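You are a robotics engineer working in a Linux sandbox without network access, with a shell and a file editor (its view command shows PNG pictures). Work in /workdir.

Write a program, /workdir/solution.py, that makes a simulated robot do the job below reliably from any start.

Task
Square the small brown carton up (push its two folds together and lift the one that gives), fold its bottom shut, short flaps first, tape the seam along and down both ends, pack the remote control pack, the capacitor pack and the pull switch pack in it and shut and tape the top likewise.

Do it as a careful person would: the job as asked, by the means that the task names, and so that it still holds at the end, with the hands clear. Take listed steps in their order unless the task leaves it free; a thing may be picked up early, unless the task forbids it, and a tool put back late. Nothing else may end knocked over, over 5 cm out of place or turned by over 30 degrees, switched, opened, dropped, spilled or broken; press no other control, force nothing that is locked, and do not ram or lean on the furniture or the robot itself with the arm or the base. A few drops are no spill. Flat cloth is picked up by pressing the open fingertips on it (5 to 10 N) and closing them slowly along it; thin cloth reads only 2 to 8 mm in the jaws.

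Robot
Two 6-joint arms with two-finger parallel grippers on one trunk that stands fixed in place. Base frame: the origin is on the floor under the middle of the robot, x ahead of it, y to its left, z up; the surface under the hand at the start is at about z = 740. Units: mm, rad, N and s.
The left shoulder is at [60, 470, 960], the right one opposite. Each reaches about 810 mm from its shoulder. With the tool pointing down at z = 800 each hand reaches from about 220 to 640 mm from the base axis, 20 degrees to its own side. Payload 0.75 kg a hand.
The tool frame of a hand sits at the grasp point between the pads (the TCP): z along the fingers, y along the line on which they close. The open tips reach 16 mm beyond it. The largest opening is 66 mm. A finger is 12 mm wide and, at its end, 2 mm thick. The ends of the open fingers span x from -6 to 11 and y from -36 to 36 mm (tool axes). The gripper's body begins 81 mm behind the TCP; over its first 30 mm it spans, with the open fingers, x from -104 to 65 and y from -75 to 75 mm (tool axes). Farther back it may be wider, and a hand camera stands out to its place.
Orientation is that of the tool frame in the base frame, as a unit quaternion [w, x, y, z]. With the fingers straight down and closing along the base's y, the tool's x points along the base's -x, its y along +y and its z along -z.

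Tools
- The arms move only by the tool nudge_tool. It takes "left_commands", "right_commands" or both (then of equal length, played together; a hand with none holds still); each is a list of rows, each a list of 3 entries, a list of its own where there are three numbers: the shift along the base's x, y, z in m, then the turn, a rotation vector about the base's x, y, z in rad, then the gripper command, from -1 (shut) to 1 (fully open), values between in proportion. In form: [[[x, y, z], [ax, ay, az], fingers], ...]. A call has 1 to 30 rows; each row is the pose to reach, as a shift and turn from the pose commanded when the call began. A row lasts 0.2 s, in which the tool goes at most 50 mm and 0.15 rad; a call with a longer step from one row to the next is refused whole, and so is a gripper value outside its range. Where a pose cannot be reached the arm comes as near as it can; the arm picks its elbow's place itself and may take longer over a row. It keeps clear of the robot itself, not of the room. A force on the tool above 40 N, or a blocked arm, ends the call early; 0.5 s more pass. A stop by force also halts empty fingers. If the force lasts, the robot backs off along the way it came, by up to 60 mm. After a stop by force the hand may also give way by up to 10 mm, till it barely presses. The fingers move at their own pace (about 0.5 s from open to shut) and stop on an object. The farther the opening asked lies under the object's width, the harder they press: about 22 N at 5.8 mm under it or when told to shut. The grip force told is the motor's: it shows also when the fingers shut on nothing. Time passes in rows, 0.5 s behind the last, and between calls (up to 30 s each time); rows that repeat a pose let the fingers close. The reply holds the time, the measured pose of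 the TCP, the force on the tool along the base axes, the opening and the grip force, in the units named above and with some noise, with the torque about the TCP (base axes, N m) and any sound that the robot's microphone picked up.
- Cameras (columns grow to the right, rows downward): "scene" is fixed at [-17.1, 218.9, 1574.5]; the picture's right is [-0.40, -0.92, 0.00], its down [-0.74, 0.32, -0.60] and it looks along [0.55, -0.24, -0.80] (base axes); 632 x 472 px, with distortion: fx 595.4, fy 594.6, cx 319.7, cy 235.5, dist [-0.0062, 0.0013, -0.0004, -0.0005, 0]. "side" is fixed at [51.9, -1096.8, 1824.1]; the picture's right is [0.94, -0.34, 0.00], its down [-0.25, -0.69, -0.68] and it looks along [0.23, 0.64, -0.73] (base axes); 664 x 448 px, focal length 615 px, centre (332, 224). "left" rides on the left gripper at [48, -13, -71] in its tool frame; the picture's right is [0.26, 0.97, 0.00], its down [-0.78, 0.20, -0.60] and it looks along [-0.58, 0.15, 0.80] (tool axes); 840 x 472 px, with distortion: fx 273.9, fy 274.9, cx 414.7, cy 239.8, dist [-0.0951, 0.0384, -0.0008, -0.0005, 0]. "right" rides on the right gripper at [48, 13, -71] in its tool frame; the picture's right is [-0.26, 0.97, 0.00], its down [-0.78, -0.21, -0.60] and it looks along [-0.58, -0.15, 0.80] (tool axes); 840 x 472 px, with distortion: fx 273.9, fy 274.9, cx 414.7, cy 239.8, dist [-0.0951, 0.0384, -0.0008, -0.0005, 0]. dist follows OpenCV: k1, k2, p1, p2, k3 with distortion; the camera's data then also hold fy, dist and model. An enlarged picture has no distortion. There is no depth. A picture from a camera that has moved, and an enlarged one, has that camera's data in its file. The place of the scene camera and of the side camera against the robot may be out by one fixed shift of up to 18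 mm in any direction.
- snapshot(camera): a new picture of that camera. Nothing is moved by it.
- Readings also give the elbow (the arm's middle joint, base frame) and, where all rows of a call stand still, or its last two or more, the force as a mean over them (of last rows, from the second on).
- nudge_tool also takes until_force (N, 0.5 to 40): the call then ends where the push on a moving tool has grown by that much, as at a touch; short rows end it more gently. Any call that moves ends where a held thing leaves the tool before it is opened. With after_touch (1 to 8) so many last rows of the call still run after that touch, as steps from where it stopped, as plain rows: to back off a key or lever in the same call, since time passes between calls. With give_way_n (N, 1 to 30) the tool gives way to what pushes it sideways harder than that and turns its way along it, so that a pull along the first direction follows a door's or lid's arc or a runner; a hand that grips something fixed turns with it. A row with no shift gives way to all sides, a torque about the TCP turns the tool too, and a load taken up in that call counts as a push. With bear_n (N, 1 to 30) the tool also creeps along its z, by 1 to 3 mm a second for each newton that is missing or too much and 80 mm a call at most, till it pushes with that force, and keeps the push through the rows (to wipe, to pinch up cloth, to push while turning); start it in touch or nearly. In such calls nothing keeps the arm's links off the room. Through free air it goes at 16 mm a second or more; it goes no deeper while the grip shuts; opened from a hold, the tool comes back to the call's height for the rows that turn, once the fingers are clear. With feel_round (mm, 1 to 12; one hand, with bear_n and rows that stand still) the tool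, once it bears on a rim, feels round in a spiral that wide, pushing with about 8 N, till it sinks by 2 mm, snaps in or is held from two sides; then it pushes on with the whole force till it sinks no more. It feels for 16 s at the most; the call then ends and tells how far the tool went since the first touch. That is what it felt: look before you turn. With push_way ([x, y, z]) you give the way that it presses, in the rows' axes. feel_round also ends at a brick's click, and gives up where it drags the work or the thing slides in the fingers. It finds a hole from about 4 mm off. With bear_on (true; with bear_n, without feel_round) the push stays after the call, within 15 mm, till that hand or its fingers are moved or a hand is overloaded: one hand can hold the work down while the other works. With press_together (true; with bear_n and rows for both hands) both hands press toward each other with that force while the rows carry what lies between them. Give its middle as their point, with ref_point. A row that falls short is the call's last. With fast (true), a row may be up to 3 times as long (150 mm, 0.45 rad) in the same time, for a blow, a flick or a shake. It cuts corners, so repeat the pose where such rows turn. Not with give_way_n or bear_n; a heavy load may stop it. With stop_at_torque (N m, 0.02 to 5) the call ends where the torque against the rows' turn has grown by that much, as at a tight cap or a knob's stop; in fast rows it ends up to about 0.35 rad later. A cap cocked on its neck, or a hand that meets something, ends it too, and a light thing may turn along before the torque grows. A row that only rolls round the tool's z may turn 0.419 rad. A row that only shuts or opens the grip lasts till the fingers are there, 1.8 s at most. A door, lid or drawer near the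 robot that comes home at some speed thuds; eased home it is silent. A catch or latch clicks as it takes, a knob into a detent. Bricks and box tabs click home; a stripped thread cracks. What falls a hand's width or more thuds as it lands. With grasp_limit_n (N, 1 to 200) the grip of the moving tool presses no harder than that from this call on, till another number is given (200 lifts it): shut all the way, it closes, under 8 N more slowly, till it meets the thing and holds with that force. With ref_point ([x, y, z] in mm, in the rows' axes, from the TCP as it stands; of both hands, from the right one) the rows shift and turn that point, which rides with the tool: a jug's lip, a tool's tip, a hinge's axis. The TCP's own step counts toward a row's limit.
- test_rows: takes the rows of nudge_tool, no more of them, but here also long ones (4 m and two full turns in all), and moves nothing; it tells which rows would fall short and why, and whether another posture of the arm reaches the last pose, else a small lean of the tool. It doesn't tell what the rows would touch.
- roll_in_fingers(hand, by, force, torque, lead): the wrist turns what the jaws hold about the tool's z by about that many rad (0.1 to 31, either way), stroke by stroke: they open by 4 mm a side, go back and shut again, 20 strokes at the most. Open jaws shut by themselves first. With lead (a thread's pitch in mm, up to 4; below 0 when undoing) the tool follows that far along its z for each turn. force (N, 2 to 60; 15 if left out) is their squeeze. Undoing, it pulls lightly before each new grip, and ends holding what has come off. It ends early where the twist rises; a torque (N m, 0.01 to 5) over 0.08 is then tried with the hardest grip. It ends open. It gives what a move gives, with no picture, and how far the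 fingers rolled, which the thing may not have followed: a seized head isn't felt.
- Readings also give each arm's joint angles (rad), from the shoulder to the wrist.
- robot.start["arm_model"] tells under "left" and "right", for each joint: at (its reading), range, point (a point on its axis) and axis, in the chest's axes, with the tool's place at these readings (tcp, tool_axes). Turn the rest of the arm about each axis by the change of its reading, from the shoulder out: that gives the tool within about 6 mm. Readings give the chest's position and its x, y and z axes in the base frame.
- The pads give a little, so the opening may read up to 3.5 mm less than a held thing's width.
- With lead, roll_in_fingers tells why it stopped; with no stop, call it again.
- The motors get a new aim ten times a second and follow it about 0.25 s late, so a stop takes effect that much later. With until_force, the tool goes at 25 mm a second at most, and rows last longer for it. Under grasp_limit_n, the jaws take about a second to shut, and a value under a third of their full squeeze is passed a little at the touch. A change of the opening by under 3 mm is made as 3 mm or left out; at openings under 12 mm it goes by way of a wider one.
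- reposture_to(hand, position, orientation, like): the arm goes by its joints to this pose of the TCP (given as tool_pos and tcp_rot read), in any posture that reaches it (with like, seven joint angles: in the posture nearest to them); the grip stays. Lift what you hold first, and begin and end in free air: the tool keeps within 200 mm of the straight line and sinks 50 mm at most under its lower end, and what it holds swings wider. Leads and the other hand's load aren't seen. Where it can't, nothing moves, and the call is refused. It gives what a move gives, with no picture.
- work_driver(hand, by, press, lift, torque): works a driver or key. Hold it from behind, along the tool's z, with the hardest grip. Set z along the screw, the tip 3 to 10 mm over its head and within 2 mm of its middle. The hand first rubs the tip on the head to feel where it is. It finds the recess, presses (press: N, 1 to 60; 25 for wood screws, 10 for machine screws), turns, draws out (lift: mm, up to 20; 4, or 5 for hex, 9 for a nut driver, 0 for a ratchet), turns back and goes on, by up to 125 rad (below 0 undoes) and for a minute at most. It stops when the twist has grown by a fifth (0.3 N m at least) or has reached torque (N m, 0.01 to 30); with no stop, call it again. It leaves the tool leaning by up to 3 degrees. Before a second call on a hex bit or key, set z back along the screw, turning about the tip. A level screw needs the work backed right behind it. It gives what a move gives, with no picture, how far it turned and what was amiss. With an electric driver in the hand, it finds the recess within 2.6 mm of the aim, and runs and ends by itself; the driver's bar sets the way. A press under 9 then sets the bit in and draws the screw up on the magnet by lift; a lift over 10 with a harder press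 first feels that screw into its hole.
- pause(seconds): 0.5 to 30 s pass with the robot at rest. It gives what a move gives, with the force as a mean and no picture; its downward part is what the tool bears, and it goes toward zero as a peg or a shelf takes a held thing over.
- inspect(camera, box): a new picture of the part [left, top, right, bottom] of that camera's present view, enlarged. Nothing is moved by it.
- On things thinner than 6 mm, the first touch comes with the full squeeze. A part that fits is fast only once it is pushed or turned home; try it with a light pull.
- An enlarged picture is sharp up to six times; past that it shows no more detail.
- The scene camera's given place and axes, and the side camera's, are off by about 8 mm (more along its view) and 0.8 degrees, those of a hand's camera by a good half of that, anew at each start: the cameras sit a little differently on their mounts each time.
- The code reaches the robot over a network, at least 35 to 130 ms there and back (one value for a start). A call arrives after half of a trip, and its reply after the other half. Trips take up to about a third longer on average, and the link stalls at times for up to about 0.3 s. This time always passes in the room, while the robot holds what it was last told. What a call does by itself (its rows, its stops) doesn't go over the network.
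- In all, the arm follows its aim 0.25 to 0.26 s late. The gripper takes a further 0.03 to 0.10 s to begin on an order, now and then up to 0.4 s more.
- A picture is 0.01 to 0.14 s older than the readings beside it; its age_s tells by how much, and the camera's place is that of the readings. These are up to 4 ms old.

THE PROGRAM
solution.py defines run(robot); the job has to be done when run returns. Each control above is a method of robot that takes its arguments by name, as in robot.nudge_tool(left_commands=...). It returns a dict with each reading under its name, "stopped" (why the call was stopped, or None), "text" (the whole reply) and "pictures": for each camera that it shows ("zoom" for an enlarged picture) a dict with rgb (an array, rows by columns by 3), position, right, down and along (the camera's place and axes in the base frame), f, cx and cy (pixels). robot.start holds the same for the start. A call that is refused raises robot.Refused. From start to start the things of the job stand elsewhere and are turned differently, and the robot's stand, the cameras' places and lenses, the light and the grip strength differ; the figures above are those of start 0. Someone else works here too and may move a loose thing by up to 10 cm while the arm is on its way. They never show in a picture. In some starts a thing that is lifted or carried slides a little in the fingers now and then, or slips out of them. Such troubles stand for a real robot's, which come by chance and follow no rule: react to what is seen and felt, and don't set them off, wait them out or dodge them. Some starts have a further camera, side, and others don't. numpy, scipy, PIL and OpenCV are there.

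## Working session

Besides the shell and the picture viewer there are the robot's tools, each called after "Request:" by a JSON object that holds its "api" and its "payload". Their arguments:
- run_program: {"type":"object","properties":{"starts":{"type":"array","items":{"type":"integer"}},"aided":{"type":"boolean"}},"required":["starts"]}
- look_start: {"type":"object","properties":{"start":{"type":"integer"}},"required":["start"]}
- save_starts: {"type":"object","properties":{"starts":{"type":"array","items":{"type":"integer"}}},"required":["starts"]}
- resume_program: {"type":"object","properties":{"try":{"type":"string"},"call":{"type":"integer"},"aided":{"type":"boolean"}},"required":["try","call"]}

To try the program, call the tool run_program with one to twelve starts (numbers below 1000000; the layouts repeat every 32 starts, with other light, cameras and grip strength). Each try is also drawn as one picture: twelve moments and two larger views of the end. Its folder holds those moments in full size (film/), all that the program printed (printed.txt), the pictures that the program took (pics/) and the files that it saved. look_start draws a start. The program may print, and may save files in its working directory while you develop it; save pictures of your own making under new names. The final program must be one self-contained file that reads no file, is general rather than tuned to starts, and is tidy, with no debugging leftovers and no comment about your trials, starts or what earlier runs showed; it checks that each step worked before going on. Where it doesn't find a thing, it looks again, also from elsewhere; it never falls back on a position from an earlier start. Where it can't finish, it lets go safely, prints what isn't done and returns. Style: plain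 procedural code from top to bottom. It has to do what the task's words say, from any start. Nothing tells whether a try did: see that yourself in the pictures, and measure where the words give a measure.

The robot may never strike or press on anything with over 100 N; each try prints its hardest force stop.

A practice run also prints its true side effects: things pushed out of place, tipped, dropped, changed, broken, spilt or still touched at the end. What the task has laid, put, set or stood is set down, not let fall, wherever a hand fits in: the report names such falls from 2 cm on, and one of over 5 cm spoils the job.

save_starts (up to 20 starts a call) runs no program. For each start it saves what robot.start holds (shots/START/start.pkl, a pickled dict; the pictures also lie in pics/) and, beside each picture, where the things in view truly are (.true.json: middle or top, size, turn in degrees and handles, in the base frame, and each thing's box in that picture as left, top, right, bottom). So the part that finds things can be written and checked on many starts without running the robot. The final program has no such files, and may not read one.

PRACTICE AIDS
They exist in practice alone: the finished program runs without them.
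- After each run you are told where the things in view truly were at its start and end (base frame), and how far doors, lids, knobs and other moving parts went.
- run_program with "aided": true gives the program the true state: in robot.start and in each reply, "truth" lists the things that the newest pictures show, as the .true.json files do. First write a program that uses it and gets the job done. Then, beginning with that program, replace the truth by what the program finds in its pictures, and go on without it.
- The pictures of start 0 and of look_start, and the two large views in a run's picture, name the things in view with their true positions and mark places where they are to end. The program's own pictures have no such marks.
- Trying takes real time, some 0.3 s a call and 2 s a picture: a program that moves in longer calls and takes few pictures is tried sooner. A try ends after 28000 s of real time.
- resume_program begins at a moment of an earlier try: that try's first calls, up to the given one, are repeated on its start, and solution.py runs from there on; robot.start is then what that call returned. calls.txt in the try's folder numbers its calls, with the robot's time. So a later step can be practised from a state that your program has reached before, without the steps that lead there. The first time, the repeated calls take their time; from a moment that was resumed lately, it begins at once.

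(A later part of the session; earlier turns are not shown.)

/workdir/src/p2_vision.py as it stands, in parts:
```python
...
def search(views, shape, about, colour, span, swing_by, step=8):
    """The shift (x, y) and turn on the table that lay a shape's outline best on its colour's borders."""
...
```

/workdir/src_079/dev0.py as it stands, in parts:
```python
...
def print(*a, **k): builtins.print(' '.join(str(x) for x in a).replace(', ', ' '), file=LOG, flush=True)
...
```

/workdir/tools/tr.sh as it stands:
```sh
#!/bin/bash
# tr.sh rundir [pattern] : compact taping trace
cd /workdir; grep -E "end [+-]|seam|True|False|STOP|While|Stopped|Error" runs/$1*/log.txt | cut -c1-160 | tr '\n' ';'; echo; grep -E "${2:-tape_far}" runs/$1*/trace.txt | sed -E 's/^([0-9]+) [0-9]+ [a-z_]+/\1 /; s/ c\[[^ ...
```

```bash
cd /workdir; tools/tr.sh 086_start52 "tape_" | tail -n +2 | head -75
```

```text
160 +6 F[1 -9 -2] w22 rol[-146 -3 -3] b46 pry0.2 mod[-147 2 -2] aim[-152 1 65]
161 +7 F[-1 -2 -7] w22 rol[-145 -6 3] b47 pry-0.0 mod[-146 -2 4] aim[-145 -2 4]
162 +10 F[-3 -10 -4] w22 rol[-129 -2 1] b46 pry-2.2 mod[-123 1 3] aim[-145 -2 4] rip
163 +12 F[-5 6 -8] w22 rol[-129 -7 51] b46 pry-4.8 mod[-114 -3 55] aim[-126 -2 4] rip
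164 +14 F[0 7 -8] w22 rol[-107 -12 86] b46 pry-1.9 mod[-102 -8 89] aim[-123 -4 50] rip
165 +2 F[2 -10 6] w22 rol[-80 -7 66] b46 pry-1.5 mod[-75 -5 68] aim[-122 -4 82] rip
166 +3 rol[-80 -6 66] b46 pry-1.5 mod[-76 -5 68] aim[-85 -4 66]
167 +4 F[-5 2 0] w22 rol[67 -4 67] b45 pry-1.5 mod[70 -5 68] aim[-85 -5 66] rip rip rip rip
168 +4 F[-6 2 0] w22 rol[82 -3 68] b45 pry-1.3 mod[84 -4 68] aim[59 -3 65] rip
169 +5 rol[82 -3 68] b45 pry-1.6 mod[86 -5 68] aim[75 -3 66]
170 +10 F[-10 1 0] w22 rol[103 1 68] b43 pry-2.2 mod[105 -4 66] aim[75 -3 66] rip
171 +13 F[-7 0 -2] w22 rol[109 -2 68] b44 pry-2.1 mod[111 -4 65] aim[96 -4 64]
172 +13 F[-10 0 -3] w22 rol[119 1 64] b44 pry-1.6 mod[119 -4 62] aim[108 -4 66]
173 +13 F[-10 0 -4] w22 rol[125 0 58] b44 pry-0.5 mod[124 -4 60] aim[114 -4 66]
174 +16 F[-5 2 -3] w22 rol[126 -1 53] b44 pry-0.4 mod[126 -5 56] aim[120 -4 66]
175 +17 F[-3 2 -3] w22 rol[126 0 49] b43 pry-0.3 mod[125 -5 52] aim[124 -4 45]
176 +18 F[1 2 -1] w22 rol[127 1 5] b43 pry0.7 mod[124 -5 11] aim[125 -4 42]
177 +22 F[13 -1 -6] w22 rol[126 4 9] b42 pry3.0 mod[116 -6 18] aim[125 -4 6]
178 +22 F[11 -1 -4] w22 rol[125 4 11] b41 pry3.2 mod[114 -6 18] aim[124 -5 16] snap
231 +6 F[0 -8 -2] w22 rol[-145 -6 0] b46 pry-0.0 mod[-145 -5 1] aim[-151 -5 64]
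232 +7 F[2 1 -8] w22 rol[-146 -11 6] b47 pry0.0 mod[-146 -10 6] aim[-146 -8 4]
233 +10 F[-2 -13 -3] w22 rol[-129 -11 0] b46 pry-1.6 mod[-124 -7 1] aim[-146 -8 4]
234 +12 F[-6 5 -9] w22 rol[-129 -9 47] b46 pry-4.1 mod[-117 -8 50] aim[-127 -8 4] rip
235 +14 F[-2 10 -9] w22 rol[-106 -15 84] b47 pry-1.1 mod[-102 -13 87] aim[-124 -8 50]
236 +2 F[2 -8 6] w22 rol[-81 -10 66] b46 pry-1.3 mod[-77 -10 68] aim[-122 -8 82] rip
237 +3 rol[-81 -11 66] b46 pry-1.3 mod[-76 -10 68] aim[-85 -9 66]
238 +4 F[-6 2 -1] w22 rol[67 -10 67] b45 pry-1.0 mod[69 -11 68] aim[-85 -9 66] rip rip rip rip
239 +4 F[-6 2 -1] w22 rol[83 -10 68] b45 pry-1.1 mod[84 -10 68] aim[59 -8 65] rip
240 +5 rol[83 -9 68] b45 pry-1.0 mod[85 -11 68] aim[75 -8 66]
241 +10 F[-10 1 0] w22 rol[101 -7 70] b44 pry-2.3 mod[103 -11 66] aim[74 -8 66] rip
242 +13 F[-10 2 -1] w22 rol[106 -9 70] b45 pry-2.2 mod[108 -12 66] aim[95 -10 64]
243 +13 F[-9 2 -2] w22 rol[119 -9 63] b44 pry-1.4 mod[120 -11 61] aim[107 -10 66]
244 +13 F[-10 0 -4] w22 rol[125 -8 57] b44 pry-0.7 mod[125 -10 58] aim[113 -10 66]
245 +16 F[-11 3 -3] w22 rol[126 -9 47] b44 pry-0.2 mod[126 -12 48] aim[119 -11 66]
246 +17 F[2 1 -2] w22 rol[126 -10 47] b44 pry-0.2 mod[126 -13 48] aim[125 -12 45]
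247 +18 F[4 2 -2] w22 rol[127 -9 8] b44 pry0.4 mod[125 -12 11] aim[126 -12 42]
248 +22 F[14 0 -5] w22 rol[124 -7 10] b43 pry1.6 mod[119 -13 16] aim[126 -12 6]
249 +22 F[13 0 -5] w22 rol[126 -8 9] b43 pry3.3 mod[116 -13 16] aim[125 -12 16] snap
303 +6 F[1 -4 -1] w22 rol[-146 0 6] b46 pry-0.0 mod[-145 2 8] aim[-151 11 66]
304 +7 F[0 0 -3] w22 rol[-146 0 4] b46 pry0.4 mod[-146 2 5] aim[-146 3 4]
305 +10 F[-2 -13 -4] w22 rol[-129 1 -6] b46 pry-0.7 mod[-125 3 -4] aim[-146 3 4]
306 +12 F[-4 -1 -8] w22 rol[-130 -2 39] b47 pry-3.0 mod[-120 3 42] aim[-127 3 4] rip rip
307 +14 F[-1 10 -9] w22 rol[-106 -7 79] b47 pry-0.9 mod[-102 -2 82] aim[-126 3 50] rip
308 +2 F[0 -8 9] w22 rol[-81 -3 66] b46 pry-0.1 mod[-79 0 69] aim[-125 3 82] rip
309 +3 rol[-80 -1 66] b46 pry-0.0 mod[-79 0 68] aim[-86 3 66]
310 +4 F[-4 0 3] w22 rol[66 0 67] b45 pry-0.3 mod[67 0 68] aim[-86 3 66] rip rip rip rip
311 +4 F[-5 2 3] w22 rol[77 0 68] b45 pry-0.8 mod[79 0 68] aim[62 3 65] rip
312 +5 rol[77 0 68] b44 pry-1.1 mod[80 0 68] aim[74 3 66]
313 +10 F[-9 0 0] w22 rol[99 1 68] b44 pry-2.2 mod[101 1 64] aim[74 3 66] rip
314 +13 F[-10 1 1] w22 rol[103 2 69] b44 pry-2.4 mod[105 1 64] aim[95 1 64]
315 +13 F[-8 3 -1] w22 rol[118 2 63] b44 pry-1.6 mod[120 1 60] aim[107 1 64]
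316 +13 F[-8 2 -3] w22 rol[126 3 55] b44 pry-0.7 mod[126 1 55] aim[113 1 64]
317 +16 F[-6 1 -3] w22 rol[126 2 45] b44 pry-0.2 mod[126 1 46] aim[119 1 64]
318 +17 F[-3 3 -2] w22 rol[127 2 44] b44 pry-0.5 mod[127 2 44] aim[126 2 45]
319 +18 F[1 3 -2] w22 rol[127 3 3] b44 pry0.1 mod[126 2 5] aim[127 2 42] snap rip
320 +22 F[14 0 -6] w22 rol[125 3 6] b44 pry1.8 mod[121 2 11] aim[127 2 6]
321 +22 F[13 0 -5] w22 rol[123 4 8] b44 pry2.3 mod[117 3 14] aim[126 2 16] snap
374 +6 F[1 -9 -2] w22 rol[-144 0 -2] b46 pry0.1 mod[-144 -2 -2] aim[-151 6 65]
375 +7 F[0 -2 -8] w22 rol[-142 2 -1] b46 pry0.3 mod[-143 -1 0] aim[-145 -2 4]
376 +10 F[-2 -13 -3] w22 rol[-130 2 0] b46 pry-1.0 mod[-126 0 1] aim[-145 -1 4]
377 +12 F[-5 4 -8] w22 rol[-129 -4 49] b46 pry-2.5 mod[-121 -2 51] aim[-126 -1 4] rip rip
378 +14 F[-1 9 -9] w22 rol[-109 -10 85] b47 pry-0.8 mod[-105 -6 87] aim[-126 -3 50]
379 +2 F[2 -9 6] w22 rol[-80 -5 66] b46 pry-0.4 mod[-78 -4 67] aim[-125 -4 82] rip
380 +3 rol[-79 -6 67] b46 pry-0.0 mod[-78 -5 67] aim[-85 -4 66]
381 +4 F[-5 2 0] w22 rol[74 -6 68] b46 pry-0.4 mod[74 -4 67] aim[-85 -4 66] rip rip rip rip rip
382 +4 F[-6 2 1] w22 rol[79 -6 68] b46 pry-0.9 mod[81 -5 67] aim[64 -3 65]
383 +5 rol[82 -7 68] b46 pry-0.3 mod[82 -5 67] aim[75 -3 66]
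384 +10 F[-10 1 0] w22 rol[101 -7 68] b45 pry-1.2 mod[101 -7 66] aim[75 -4 66] rip
385 +13 F[-10 1 -1] w22 rol[107 -4 68] b45 pry-1.4 mod[106 -6 66] aim[96 -6 64]
386 +13 F[-10 1 -2] w22 rol[118 -5 64] b44 pry-1.7 mod[119 -6 61] aim[108 -6 66]
387 +16 F[-4 3 0] w22 rol[118 -7 62] b45 pry-0.8 mod[117 -8 62] aim[114 -6 66]
388 +17 F[5 4 3] w22 rol[119 -7 62] b45 pry-0.5 mod[117 -8 62] aim[119 -6 45]
389 +18 F[6 3 6] w23 rol[118 -6 64] b43 pry-7.2 mod[120 -12 44] aim[117 -6 42]
390 +22 F[15 3 5] w23 rol[116 -6 64] b43 pry-7.0 mod[126 -13 46] aim[118 -7 6]
391 +22 F[13 3 8] w23 rol[115 -4 65] b41 pry-6.1 mod[127 -18 49] aim[120 -7 16]
```

```bash
cd /workdir; cat > tools/far.py <<'E'
import sys,re,glob
for d in sorted(sum([glob.glob('/workdir/runs/%s*'%a) for a in sys.argv[1:]],[])):
    try: ends=[l.split()[-1] for l in open(d+'/log.txt') if 'end +' in l]
    except: continue
    passes=[];last=-9
    for l in open(d+'/trace.txt'):
        if 'tape_far' in l:
            n=int(l.split()[0])
            if n>last+3: passes.append([])
            last=n
            m=re.search(r'rol\[([^]]*)\] b(\S+) pry(\S+) mod\[([^]]*)\] aim\[([^]]*)\](.*)',l)
            if m: passes[-1].append((m[1].replace(' ',','),m[3],m[6].strip(),m[4].split()[0]))
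            else: passes[-1].append(('?','', ' '.join(re.findall('rip|snap',l)),''))
    print(d.split('/')[-1])
    for i,p in enumerate(passes):
        print('  ',(ends[i] if i<len(ends) else '?').ljust(14),' | '.join('%s%s'%(a,' '+c if c else '') for a,b,c,m in p[1:]))
E
python3 tools/far.py 086
```

```text
086_start33
   .............. 109,-2,71 | 121,-2,62 | 124,-2,62 | 131,-4,60 | 126,-2,47 | 127,-2,37 | 126,-2,6 | 124,-3,11 | 124,-3,13 snap
   ############.. 106,-6,70 | 125,-7,58 | 126,-7,42 | 126,-7,41 | 126,-7,3 rip rip | 125,-5,7 | 125,-6,9 snap
   .........##### 105,2,69 | 126,2,52 | 126,1,39 | 127,3,35 | 127,3,-2 | 126,9,0 | 127,9,3 snap
   ........###### 111,-6,68 | 126,-6,55 | 128,-8,40 | 127,-8,40 | 126,-8,3 | 125,-6,5 | 123,-6,7 snap
   ############## 105,8,68 | 115,8,67 | 128,8,48 | 127,7,39 | 127,10,35 rip | 127,7,0 | 125,15,1 | 127,17,3 snap
086_start35
   ###########... 103,-4,69 | 115,-2,66 | 121,-2,62 | 124,-5,59 | 127,-5,48 rip | 126,-3,7 rip | 124,-3,7 | 124,-4,8 rip | 126,-3,8 snap
   ........###### 106,-1,69 | 119,1,62 | 119,-4,62 | 119,-3,62 | 120,-5,64 | 118,-3,63 | 116,-1,63 | 118,-2,62 | 116,-2,62 | 124,8,32 snap
   ############## 104,-8,69 | 120,-6,61 | 121,-11,61 | 120,-11,62 | 120,-10,63 | 118,-10,63 | 116,-10,63 | 117,-9,63 | 116,-7,62 | 125,0,35 snap rip snap
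086_start39
   ########...... 108,-6,69 | 118,-5,64 | 117,-6,64 | 118,-6,63 | 118,-7,65 | 116,-5,63 | 116,-3,63 | 114,-3,63 | 124,5,30 rip snap
   ########.....# 104,-9,69 | 119,-8,63 | 121,-10,61 | 120,-10,62 | 120,-10,62 | 118,-9,63 | 118,-9,62 | 118,-8,61 | 123,-1,30 rip snap
086_start45
   ####.......... 106,-1,68 | 119,-1,62 | 122,0,61 | 122,-1,61 | 119,-3,63 | 119,0,64 | 116,0,64 | 115,0,63 | 115,0,63 | 124,14,33 rip snap
   ####.......... 102,-11,69 | 110,-13,68 | 120,-11,63 | 119,-13,62 | 118,-15,63 | 118,-15,66 | 117,-13,63 | 116,-11,64 | 114,-11,64 | 115,-11,63 | 125,3,33 snap
   ########...... 102,3,68 | 109,1,67 | 122,4,60 | 121,0,63 | 118,1,63 | 119,0,63 | 117,0,63 | 116,1,63 | 115,1,64 | 123,11,31 snap rip snap
   ............## 107,1,68 | 119,2,63 | 120,0,61 | 119,0,63 | 120,0,63 | 116,2,64 | 118,2,62 | 116,3,64 | 123,14,32 snap
   ############## 103,-7,68 | 114,-8,67 | 126,-8,55 | 127,-7,45 | 127,-7,41 | 127,-8,4 rip rip | 125,-1,5 | 124,-1,6 snap
086_start52
   .............. 109,-2,68 | 119,1,64 | 125,0,58 | 126,-1,53 | 126,0,49 | 127,1,5 | 126,4,9 | 125,4,11 snap
   .............. 106,-9,70 | 119,-9,63 | 125,-8,57 | 126,-9,47 | 126,-10,47 | 127,-9,8 | 124,-7,10 | 126,-8,9 snap
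   .......#####.. 103,2,69 | 118,2,63 | 126,3,55 | 126,2,45 | 127,2,44 | 127,3,3 snap rip | 125,3,6 | 123,4,8 snap
   ###########... 107,-4,68 | 118,-5,64 | 118,-7,62 | 119,-7,62 | 118,-6,64 | 116,-6,64 | 115,-4,65 | 115,-3,65 | 124,5,34 rip | 123,8,34 snap
   ........###### 102,1,68 | 108,1,69 | 126,-1,51 | 127,-1,44 | 126,-3,42 | 127,-3,1 | 126,1,1 | 124,2,4 snap
   ........###### 105,-11,69 | 120,-12,61 | 127,-11,50 | 128,-13,44 | 128,-13,41 | 127,-13,7 | 125,-10,6 | 126,-9,6 snap rip snap
   .......####### 101,7,68 | 107,8,68 | 123,8,59 | 122,7,61 | 120,6,63 | 121,5,63 | 118,10,64 | 117,12,64 | 116,11,64 | 123,26,33 snap
   ........###### 101,-1,70 | 107,-1,70 | 123,-2,59 | 120,-2,62 rip | 120,-2,62 | 121,-3,62 | 118,0,64 | 117,1,63 | 116,1,63 | 115,1,63 | 125,15,34 snap
   ############## 102,-9,70 | 110,-8,70 | 121,-9,60 | 121,-11,60 | 120,-10,61 | 121,-12,63 | 119,-11,62 | 117,-12,62 | 117,-11,62 | 124,-3,31 rip snap
086_start55
   #######....... 114,-5,68 | 121,-4,61 | 119,-5,62 | 118,-6,63 | 119,-7,61 | 116,-5,63 | 116,-5,63 | 115,-5,64 | 124,4,34 | 126,4,33 snap rip snap
   #######.....## 102,-1,68 | 109,-1,68 | 125,-1,57 | 126,-4,43 | 126,-2,40 | 127,-2,2 rip | 125,4,4 | 126,6,4 snap
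```

```bash
cd /workdir; ls runs | tail -40 | tr '\n' ' '; grep -n "def run_tape" -A62 src_079/p4_tape.py | sed -n 28,64p; tools/tr.sh 079_start2 "run_tape" | sed -n 1,26p
```

```text
070_start19 070_start24 070_start5 071_start0 071_start17 071_start19 071_start23 071_start25 071_start6 072_start0 073_start0 074_start0 075_start0 076_start0 077_start0 077_start15 077_start17 077_start19 077_start2 077_start23 077_start25 077_start6 078_start23 079_start0 079_start17 079_start2 079_start23 079_start25 080_start23 081_start23 082_start2 083_start2 084_start2 085_start2 086_start33 086_start35 086_start39 086_start45 086_start52 086_start55 143-    see_gun_in_hand()
144-    roll((-145, 4, 0), step=20)
145-    settle('left')
146-    for push, more in ((6, 0), (7, 8), (7, -8), (9, 0)):
147-        STATE['heard'], amiss[:2] = '', (0, aside + more)
148-        roll_near((-140, 4, 0), (-128, 4, 0), (-126, 4, 5))
149-        amiss[0] = np.clip(roller_place()[0] + 126, -10, 12)
150-        roll_near((-126, 4, push), (-126, 28, push), (-126, 50, push), step=6)
151-        if 'rip' in STATE['heard']:
152-            break
153-        roll_near((-142, 45, 0), (-142, 4, 0), step=12)
154-    else:
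155-        raise RuntimeError('the tape did not stick')
156-    roll_near((-126, 70, 5), (-125, 82, 3))
157-    amiss[0] = 0
158-    roll((-108, 80, 3, 1), (-104, 68, 4, 1, 5), (-85, 66, 4, 2, 7))
159-    go('right', holding_pose(held, 25), pressing_pose(carton, 80, -120, 90, turned=25, by=42), step=15)
160-    roll((-40, 66, 12, 2, 6), (0, 66, 15, 2, 6), (40, 66, 20, 2, 6), (75, 66, 30, 2, 6))
161-    go('right', pressing_pose(carton, 60, -140, 90, turned=25, by=42), pressing_pose(carton, -70, -120, 60, by=30),
162-       *[pressing_pose(carton, -80, -20, up, press) for up, press in ((25, 0), (0, 0), (0, 20))], step=20)
163-    for more in (0, -9, 18):
164-        if more:
165-            roll_far((140, 40, 70, 0), (140, 95, 62, 0), step=12)
166-            amiss[:2] = 0, amiss[1] + more
167-            roll((80, 90, 55), (80, 66, 55), (80, 66, 55, 0, 6))
168-        roll((90, 66, 50, 2, 6), (98, 66, 62, 2, 5), dwell=1)
169-        amiss[2] = roller_place()[2] - 67
170-        for along in range(108, 139, 6):
171-            roll((along, 66, 62, 0, 4), step=4, dwell=1)
172-            if roller_place()[2] - amiss[2] < 61:
173-                break
174-        STATE['heard'], amiss[0] = '', roller_place()[0] - 125
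175-        roll_far((125, 52, 64, -4), (125, 52, 76, -5), step=4)
176-        amiss[0] = roller_place()[0] - 125
177-        roll_far((125, 4, 76, -5), step=4)
178-        if 'rip' in STATE['heard']:
runs/079_start2/log.txt:    seam 11;runs/079_start2/log.txt:    end + ###########...;runs/079_start2/log.txt:    end - ############..;runs/079_start2/log.txt:    in carton True [26 -36 -30];runs/079_start2/log.txt:    in carton True [56 30 -26];runs/079_start2/log.txt:    in carton True [-29 35 -28];runs/079_start2/log.txt:   STOP 420 stopped in row 6 (left hand): the held thing left the tool; the commanded pose is now the measured o;runs/079_start2/log.txt:While trying to tape the seam: an arm was stopped: stopped in row 6 (left hand): the held thing left the tool; the commanded pose is now;runs/079_start2/log.txt:While trying to tape the seam: the tape gun is not to be seen;runs/079_start2/log.txt:While trying to tape the seam: the tape gun is not to be seen;runs/079_start2/log.txt:While trying to tape the seam: the tape gun is not to be seen;runs/079_start2/log.txt:Stopped: could not tape the seam. Not done: shut and tape its top.;runs/079_start23/log.txt:    seam 11;runs/079_start23/log.txt:    end + ..............;runs/079_start23/log.txt:    end - ############..;runs/079_start23/log.txt:    seam 11;runs/079_start23/log.txt:    end + ..............;runs/079_start23/log.txt:    end - ############..;runs/079_start23/log.txt:    seam 11;runs/079_start23/log.txt:    end + ###########...;runs/079_start23/log.txt:    end - ############..;runs/079_start23/log.txt:    in carton True [23 -31 -30];runs/079_start23/log.txt:While trying to pack the capacitor pack: the fingers missed the capacitor pack;runs/079_start23/log.txt:    in carton True [58 35 -26];runs/079_start23/log.txt: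    in carton True [-33 40 -28];runs/079_start23/log.txt:While trying to tape the seam: the right arm cannot reach [259. -70. 889.];runs/079_start23/log.txt:    seam 9;runs/079_start23/log.txt:    end + ........######;runs/079_start23/log.txt:    end - #########.....;runs/079_start23/log.txt:While trying to tape the seam: the right arm cannot reach [260. -71. 889.];runs/079_start23/log.txt:    seam 9;runs/079_start23/log.txt:    end + .......#######;runs/079_start23/log.txt:    end - ##########....;runs/079_start23/log.txt:While trying to tape the seam: the right arm cannot reach [266. -73. 892.];runs/079_start23/log.txt:    seam 9;runs/079_start23/log.txt:    end + ........######;runs/079_start23/log.txt:    end - ###########...;runs/079_start23/log.txt:While trying to tape the seam: the right arm cannot reach [266. -74. 892.];runs/079_start23/log.txt:    seam 9;runs/079_start23/log.txt:    end + ........######;runs/079_start23/log.txt:    end - ##########....;runs/079_start23/log.txt:Stopped: could not tape the seam. Not done: shut and tape its top.;runs/079_start25/log.txt:    seam 11;runs/079_start25/log.txt:    end + ..............;runs/079_start25/log.txt:    end - ###########...;runs/079_start25/log.txt:    seam 11;runs/079_start25/log.txt:    end + ###########...;runs/079_start25/log.txt:    end - ############..;runs/079_start25/log.txt:    in carton True [24 -27 -30];runs/079_start25/log.txt:    in carton True [57 35 -26];runs/079_start25/log.txt:    in carton True [-33 36 -28];runs/079_start25/log.txt:    seam 11;runs/079_start25/log.txt:    end + ##############;runs/079_start25/log.txt:    end - ##############;
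runs/079_start2/trace.txt:163 320 run_tape+25 F[-1 10 -10] w22 rol[-148 -3 67] b46
runs/079_start2/trace.txt:165 322 run_tape+28 F[1 0 -2] w22 rol[-146 -4 5] b46
runs/079_start2/trace.txt:166 323 run_tape+32 F[-3 -14 -1] w22 rol[-129 -1 -4] b46
runs/079_start2/trace.txt:167 326 run_tape+34 F[-5 7 -9] w22 rol[-129 -1 47] b46 rip rip
runs/079_start2/trace.txt:168 328 run_tape+40 F[-2 11 -10] w22 rol[-108 -8 80] b47
runs/079_start2/trace.txt:169 330 run_tape+42 F[1 -8 8] w22 rol[-81 -4 66] b46 rip
runs/079_start2/trace.txt:170 333 run_tape+43 rol[-79 -5 66] b46
runs/079_start2/trace.txt:171 340 run_tape+44 F[-5 3 3] w22 rol[60 -4 68] b46 rip rip rip rip rip
runs/079_start2/trace.txt:172 341 run_tape+44 F[-5 3 2] w22 rol[77 -4 68] b45 rip
runs/079_start2/trace.txt:173 346 run_tape+45 rol[78 -4 68] b45
runs/079_start2/trace.txt:174 350 run_tape+52 F[-8 1 0] w22 rol[104 0 68] b45 rip
runs/079_start2/trace.txt:175 351 run_tape+55 F[-9 2 -2] w22 rol[104 -1 68] b45
runs/079_start2/trace.txt:176 352 run_tape+55 F[-6 2 -4] w22 rol[127 3 50] b45
runs/079_start2/trace.txt:177 357 run_tape+59 F[-5 3 -3] w22 rol[126 0 42] b44 rip
runs/079_start2/trace.txt:178 360 run_tape+61 F[6 4 -1] w22 rol[126 0 -4] b44 rip rip
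runs/079_start2/trace.txt:179 363 run_tape+66 F[12 -1 -6] w22 rol[126 4 -1] b43
runs/079_start2/trace.txt:180 365 run_tape+66 F[10 -2 -6] w22 rol[124 4 3] b43 snap
runs/079_start2/trace.txt:181 367 run_tape+67 F[-9 3 -7] w22 rol[185 2 73] b43
runs/079_start2/trace.txt:182 368 run_tape+68 rol[186 1 73] b44
runs/079_start2/trace.txt:183 370 run_tape+69 F[0 -1 -8] w22 rol[219 38 125] b44
runs/079_start2/trace.txt:420 802 run_tape+25 F[0 0 0] w0 thud
runs/079_start2/trace.txt:421 803 run_tape+25 F[0 1 -4] w0
runs/079_start2/trace.txt:422 804 run_tape+25
runs/079_start23/trace.txt:157 324 run_tape+25 F[-1 11 -9] w22 rol[-142 5 68] b46
runs/079_start23/trace.txt:159 325 run_tape+28 F[0 -3 -2] w22 rol[-142 1 6] b47
```

```bash
cd /workdir; cat > tools/far.py <<'E'
import sys,re,glob
for d in sorted(sum([glob.glob('/workdir/runs/%s*'%a) for a in sys.argv[1:]],[])):
    try: ends=[l.split()[-1] for l in open(d+'/log.txt') if 'end +' in l]
    except: continue
    passes=[];on=False
    for l in open(d+'/trace.txt'):
        m=re.search(r'rol\[([^]]*)\] b(\S+)',l)
        if m and re.search('tape',l.split()[2]):
            s=int(m[1].split()[0])
            if 95<s<150 and int(m[1].split()[2])<80:
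                if not on: passes.append([])
                on=True
                passes[-1].append((m[1].replace(' ',','),' '.join(re.findall('rip|snap',l))))
            else: on=False
    print(d.split('/')[-1])
    for i,p in enumerate(passes):
        print('  ',(ends[i] if i<len(ends) else '?').ljust(14),' | '.join('%s%s'%(a,' '+c if c else '') for a,c in p))
E
python3 tools/far.py 078 079
```

```text
078_start23
   ###########... 106,-7,68 rip | 109,-8,68 | 126,-3,52 | 125,-6,43 | 126,-6,29 rip | 124,-6,9 rip | 126,-5,-16 | 125,-5,-10 | 125,-5,-4 snap
079_start0
079_start17
   ###########... 104,-4,69 rip | 108,-4,69 | 124,-1,52 | 125,-5,46 rip | 126,-2,-1 rip rip | 124,-1,2 | 124,-2,5 | 126,-2,7 snap
   ############## 105,-2,69 rip | 108,-4,68 | 125,-2,55 | 127,-2,47 rip | 126,-1,3 rip rip | 124,2,7 snap rip
079_start2
   ###########... 104,0,68 rip | 104,-1,68 | 127,3,50 | 126,0,42 rip | 126,0,-4 rip rip | 126,4,-1 | 124,4,3 snap
079_start23
   .............. 104,4,68 rip | 104,4,69 | 110,4,68 | 131,4,45 | 127,10,33 | 128,21,-19
   .............. 106,24,69 | 106,24,69 | 109,24,69 | 143,29,32 | 129,30,31 | 133,54,-23 snap
   ###########... 129,94,58 | 135,59,30 | 132,58,19 | 131,70,7 | 135,90,-38 | 132,97,-15 | 140,95,-5 | 147,98,1
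   ........###### 102,7,70 rip | 103,8,69 | 105,9,68 | 133,9,38 | 128,12,31 | 129,31,-26
   .......####### 128,86,61
   ........###### 149,88,32 | 135,86,28 | 128,100,-19
   ........###### 128,108,30
   ?              137,103,3 | 121,108,-44 | 127,116,-18 | 145,113,-13
   ?              102,-10,68 rip | 101,-12,70 | 107,-9,68 | 132,-9,42 | 126,-9,36 | 126,-10,-12 rip | 124,-9,-6 | 125,-10,-4 snap
079_start25
   .............. 107,-1,69 rip | 115,0,65 | 121,2,60 | 102,1,70
   ###########... 102,6,69 rip | 102,6,70 | 124,8,56 | 127,6,47 rip | 126,6,3 rip rip | 126,5,6 | 124,7,9 | 126,7,10 snap
   ############## 98,-4,70 rip | 102,-3,68 | 118,-2,63 | 120,-2,62 | 120,-6,62
   ?              101,-8,68 rip | 100,-6,69 | 112,-8,67 | 127,-6,51 | 127,-8,45 rip | 127,-9,1 rip rip snap rip
```

```bash
cd /workdir; for r in 080 081; do tools/tr.sh ${r}_start23 "." | cut -c1-120 | head -32; done; sed -n 178,190p src_079/p4_tape.py
```

```text
    seam 11;    end + ..............;    end - ############..;False;
157 +7 F[-1 11 -9] w22 rol[-141 3 69] b46
159 +6 F[-1 -2 -2] w22 rol[-142 1 9] b47
160 +7 F[0 -1 -1] w22 rol[-142 8 5] b46
161 +10 F[-2 -14 -2] w23 rol[-130 10 -3] b46
162 +12 F[-5 4 -8] w23 rol[-129 11 48] b46 rip
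163 +14 F[0 0 -2] w22 rol[-92 -2 83] b47 rip
164 +2 F[2 -8 7] w22 rol[-73 4 67] b46 rip
165 +3 rol[-71 2 67] b46
166 +4 F[-4 1 4] w22 rol[61 5 68] b45 rip rip rip rip
167 +4 F[-6 4 0] w22 rol[79 4 68] b45 rip
168 +5 rol[81 5 68] b45
169 +5 F[-8 2 -2] w22 rol[107 5 68] b45 rip
170 +8 F[-8 2 0] w22 rol[107 6 68] b45
171 +8 F[-8 1 -3] w22 rol[127 5 41] b45
172 +12 F[-1 0 -2] w22 rol[141 3 19] b45
173 +13 F[14 -1 -7] w22 rol[127 6 13] b45
174 +16 F[13 -1 -7] w22 rol[126 9 15] b44
175 +16 F[4 0 -8] w22 rol[129 15 14] b41
176 +19 F[3 2 -2] w22 rol[127 17 6] b41
177 +20 F[2 3 -2] w22 rol[127 21 -21] b40
178 +23 F[12 -2 -4] w23 rol[126 22 -9] b39
179 +23 F[11 -2 -4] w23 rol[130 21 -6] b39 snap
180 +13 F[-8 2 -7] w23 rol[198 18 66] b39
181 +14 rol[196 18 66] b39
182 +15 F[1 0 -7] w23 rol[229 57 119] b39
183 +7 F[4 -3 -1] w22 rol[280 216 63] b46
184 +8 F[-6 4 -6] w22 rol[329 -37 -47] b47
185 +9 F[1 -1 -1] w22 rol[330 -37 -97] b47
186 +11 F[6 -5 -4] w22 rol[330 -31 -96] b28
187 +13 F[1 -1 12] w22 rol[319 -13 -97] b-0
188 +14 F[0 0 0] w50 rol[319 -13 -97] b-0
    seam 11;    end + #######.......;    end - ############..;True;
157 +7 F[-1 11 -9] w22 rol[-141 5 68] b46 pry-0.3 mod[-146 -1 66] aim[269 212 34]
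159 +6 F[-1 -2 -2] w22 rol[-142 7 9] b46 pry-0.2 mod[-146 -2 7] aim[-150 -5 65]
160 +7 F[0 1 -2] w22 rol[-142 4 6] b47 pry-0.3 mod[-146 -2 3] aim[-146 -2 4]
161 +10 F[-1 -15 -1] w23 rol[-130 11 -4] b46 pry-6.1 mod[-115 2 -3] aim[-144 -1 4]
162 +12 F[-5 8 -10] w23 rol[-131 11 48] b46 pry-7.6 mod[-111 0 49] aim[-125 0 4] rip
163 +14 F[-2 12 -10] w22 rol[-92 6 83] b46 pry-0.7 mod[-95 -4 83] aim[-115 0 50]
164 +2 F[0 -9 8] w22 rol[-72 5 67] b46 pry-0.3 mod[-76 -4 68] aim[-114 0 82] rip
165 +3 rol[-72 9 67] b45 pry-0.5 mod[-76 -4 67] aim[-84 -1 66]
166 +4 F[-3 1 4] w22 rol[58 6 68] b45 pry-3.9 mod[64 -3 65] aim[-84 -4 66] rip rip rip rip
167 +4 F[-6 4 0] w22 rol[78 6 68] b45 pry-4.2 mod[85 -2 64] aim[60 -2 65] rip
168 +5 rol[81 5 67] b45 pry-3.3 mod[85 -3 65] aim[76 -2 66]
169 +5 F[-8 1 -2] w22 rol[106 6 69] b45 pry-5.0 mod[108 -3 59] aim[76 -2 66] rip
170 +8 F[-9 2 0] w22 rol[107 5 70] b45 pry-5.3 mod[109 -3 59] aim[97 -2 66]
171 +8 F[-9 2 -4] w22 rol[127 5 42] b46 pry-0.3 mod[122 -1 46] aim[109 -2 58]
172 +12 F[2 1 -2] w22 rol[139 4 24] b45 pry-0.3 mod[135 -3 28] aim[115 -2 58]
173 +13 F[13 -1 -7] w22 rol[126 6 19] b45 pry0.7 mod[121 -3 25] aim[133 -2 28] rip
174 +16 F[14 -1 -7] w22 rol[127 7 18] b44 pry2.9 mod[119 -3 31] aim[126 -2 28]
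175 +16 F[3 2 -8] w22 rol[126 8 19] b44 pry2.9 mod[118 -1 33] aim[121 -2 34]
176 +16 F[4 0 -8] w22 rol[127 16 23] b41 pry3.8 mod[115 -2 40] aim[121 -2 38]
177 +19 F[3 2 -2] w22 rol[128 18 7] b40 pry4.6 mod[114 -3 25] aim[121 -2 42]
178 +20 F[2 2 0] w22 rol[129 20 -21] b39 pry5.2 mod[114 -3 -1] aim[121 -2 22]
179 +23 F[12 -2 -5] w23 rol[126 22 -7] b39 pry5.1 mod[106 -2 7] aim[121 -2 -4]
180 +23 F[11 -2 -4] w23 rol[129 23 -3] b39 pry5.1 mod[106 -2 7] aim[121 -2 8] snap
181 +13 F[-8 3 -7] w23 rol[197 20 68] b39 pry5.6 mod[171 -2 73] aim[120 -2 8]
182 +14 rol[195 19 68] b39 pry5.0 mod[171 -2 74] aim[169 -2 72]
183 +15 F[-1 1 -7] w23 rol[229 60 124] b39 pry5.1 mod[203 38 129] aim[169 -2 72]
184 +7 F[4 -3 -1] w22 rol[276 224 65] b45 pry4.0 mod[268 209 63] aim[200 37 132]
185 +8 F[-7 4 -5] w22 rol[331 -38 -45] b47 pry4.3 mod[338 -20 -50] aim[270 208 64]
186 +9 F[0 -1 -2] w22 rol[336 -40 -91] b46 pry3.8 mod[339 -20 -100] aim[340 -20 -49]
187 +11 F[6 -5 -5] w22 rol[330 -32 -95] b28 pry2.9 mod[220 114 -14] aim[251 91 38]
188 +13 F[-1 1 13] w22 rol[320 -10 -97] b-0 pry0.4 mod[195 136 -102] aim[223 115 -12]
        if 'rip' in STATE['heard']:
            break
    for forward_by in (55, 44, 38, 32, 26):
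        if 'snap' not in STATE['heard']:
            roll_far((125, 16, forward_by, -5), step=8)
    roll((165, 30, 30), (175, 80, 30), step=15)
    go('right', pressing_pose(carton, -80, -20, 0), pressing_pose(carton, -80, -20, 25), step=12)
    withdraw(60, 50)


def is_taped(carton):
    """Whether the flaps are shut and the tape runs along the seam and down both ends."""
    if carton['flaps'].min() < 70:
```

```bash
cd /workdir; for s in 33 35 39 55; do grep -E " pack\+(2[6-9]|3[0-9])" runs/086_start$s/trace.txt | head -7 | sed -E 's/ c\[.*//' | tr '\n' ';'; echo; done; sed -n 1,40p tools/dry2.py
```

```text
367 711 pack+27 r[551 -83 813] F[1 0 -4] w50;368 717 pack+28 r[324 16 858] F[1 1 0] w50;369 717 pack+29 r[326 17 861] F[-1 -1 -3] w50;370 719 pack+31 r[327 17 793] F[1 0 2] w50;371 721 pack+32 r[328 17 793] F[0 0 2] w57;372 723 pack+33 r[327 17 956] F[0 1 -3] w57;389 744 pack+27 r[572 -241 825] F[-1 1 -3] w51;
320 622 pack+27 r[608 -118 814] F[7 4 -5] w52;321 627 pack+28 r[362 20 860] F[-1 0 1] w52;322 628 pack+29 r[363 19 857] F[3 7 -2] w52;323 630 pack+31 r[363 19 792] F[0 0 1] w52;324 632 pack+32 r[362 19 791] F[0 1 2] w57;325 634 pack+33 r[364 20 956] F[0 2 -3] w57;342 654 pack+27 r[622 -293 822] F[1 1 -5] w51;
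323 624 pack+27 l[561 45 810] F[2 -1 -5] w51;324 629 pack+28 l[334 12 858] F[1 -1 1] w51;325 630 pack+29 l[333 13 855] F[4 -6 -3] w51;326 632 pack+31 l[332 14 792] F[0 -1 2] w51;327 633 pack+32 l[332 15 791] F[0 -1 2] w57;328 636 pack+33 l[334 12 956] F[1 -1 -4] w57;345 656 pack+27 r[596 -186 823] F[12 5 -3] w51;
283 561 pack+27 r[575 -167 814] F[2 0 -5] w49;284 566 pack+28 r[392 -28 859] F[1 1 2] w49;285 567 pack+29 r[394 -27 861] F[-6 -6 -1] w49;286 569 pack+31 r[394 -26 791] F[1 2 2] w49;287 570 pack+32 r[394 -26 790] F[2 2 2] w57;288 573 pack+33 r[394 -25 955] F[0 1 -3] w57;315 608 pack+27 r[578 -332 823] F[2 0 -5] w51;
"""dry run of src/p*.py over the layouts: worst reach / clearances per call site"""
import sys, traceback, collections
exec(open('/workdir/tools/env2.py').read()); exec(open('/workdir/tools/body.py').read())
HP = {}
def body(h, a, w, tips=True):
    p, R, J, pts = forward(h, a); k = (h, round(w), tips)
    if k not in HP: HP[k] = handpts(h, w, tips)
    P = [p + HP[k] @ R.T, tube(pts[2], pts[3], 36), tube(pts[0], pts[2], 42)]
    if h == 'left' and 'gun' in STATE: P.append(p + (STATE['gun'][0] + GUNPTS @ STATE['gun'][1].T) @ R.T)
    return np.vstack(P)
WORST = collections.OrderedDict(); CUR = {}
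def site():
    f = sys._getframe(2); out = []
    while f:
        n = f.f_code.co_filename
        if 'src/p' in n and 'p1_' not in n and f.f_code.co_name not in ('look_from', 'approach', 'work_till', '<lambda>', '<listcomp>', 'bring_to', 'run', 'roll', 'against'): out.append('%s:%d' % (f.f_code.co_name, f.f_lineno))
        f = f.f_back
    return ' < '.join(out[:2])
def note(s, k, v):
    w = WORST.setdefault(s, {})
    if k not in w or v < w[k][0]: w[k] = (v, CUR['s'])
def check(s, seqs, free):
    n = len(next(iter(seqs.values()))); others = obstacles(GUN if 'gun' in STATE or 'take_gun:5' in s else CUR.get('pack') if s.startswith('pack:') else None) + [CUR['leaf']]
    cart = (STATE['guesses'] or [STATE['carton']])[0]['shape']
    for i in sorted(set(np.linspace(0, n-1, min(n, 12 if free else 7)).astype(int))):
        A = {h: seqs[h][i] if h in seqs else ARM[h]['aim'] for h in HANDS}
        P = {h: body(h, A[h], ARM[h]['opening']) for h in HANDS}
        note(s, 'gap', gap(P['left'][::2], P['right'][::2]))
        for h in seqs:
            q = P[h]; a = A[h]; p, R, J, pts = forward(h, a); st = q[(q[:, 0] < 174) & (abs(q[:, 1]) < 330)]
            if not s.startswith('put_gun_back'): note(s, 'tab', q[:, 2].min() - 740)
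            if len(st): note(s, 'stand', st[:, 2].min() - 833)
            if pts[3][0] < 200 and abs(pts[3][1]) < 380: note(s, 'wristz', pts[3][2] - 935)
            note(s, h[0] + 'D', 600 - norm(pts[3] - pts[0]))
            if not free: note(s, h[0] + 'J5', abs(np.degrees(a[4])))
            note(s, h[0] + 'lim', np.degrees(min((a - JOINT_MIN)[[0,1,3,4,5]].min(), (JOINT_MAX - a).min())))
            low = q[q[:, 2] < 1020]
            if len(low):
                if 'why' in pat and any(x in s for x in pat):
                    for nm, sh in [('cart', cart)] + [('thing%d' % j, o) for j, o in enumerate(others)]:
```

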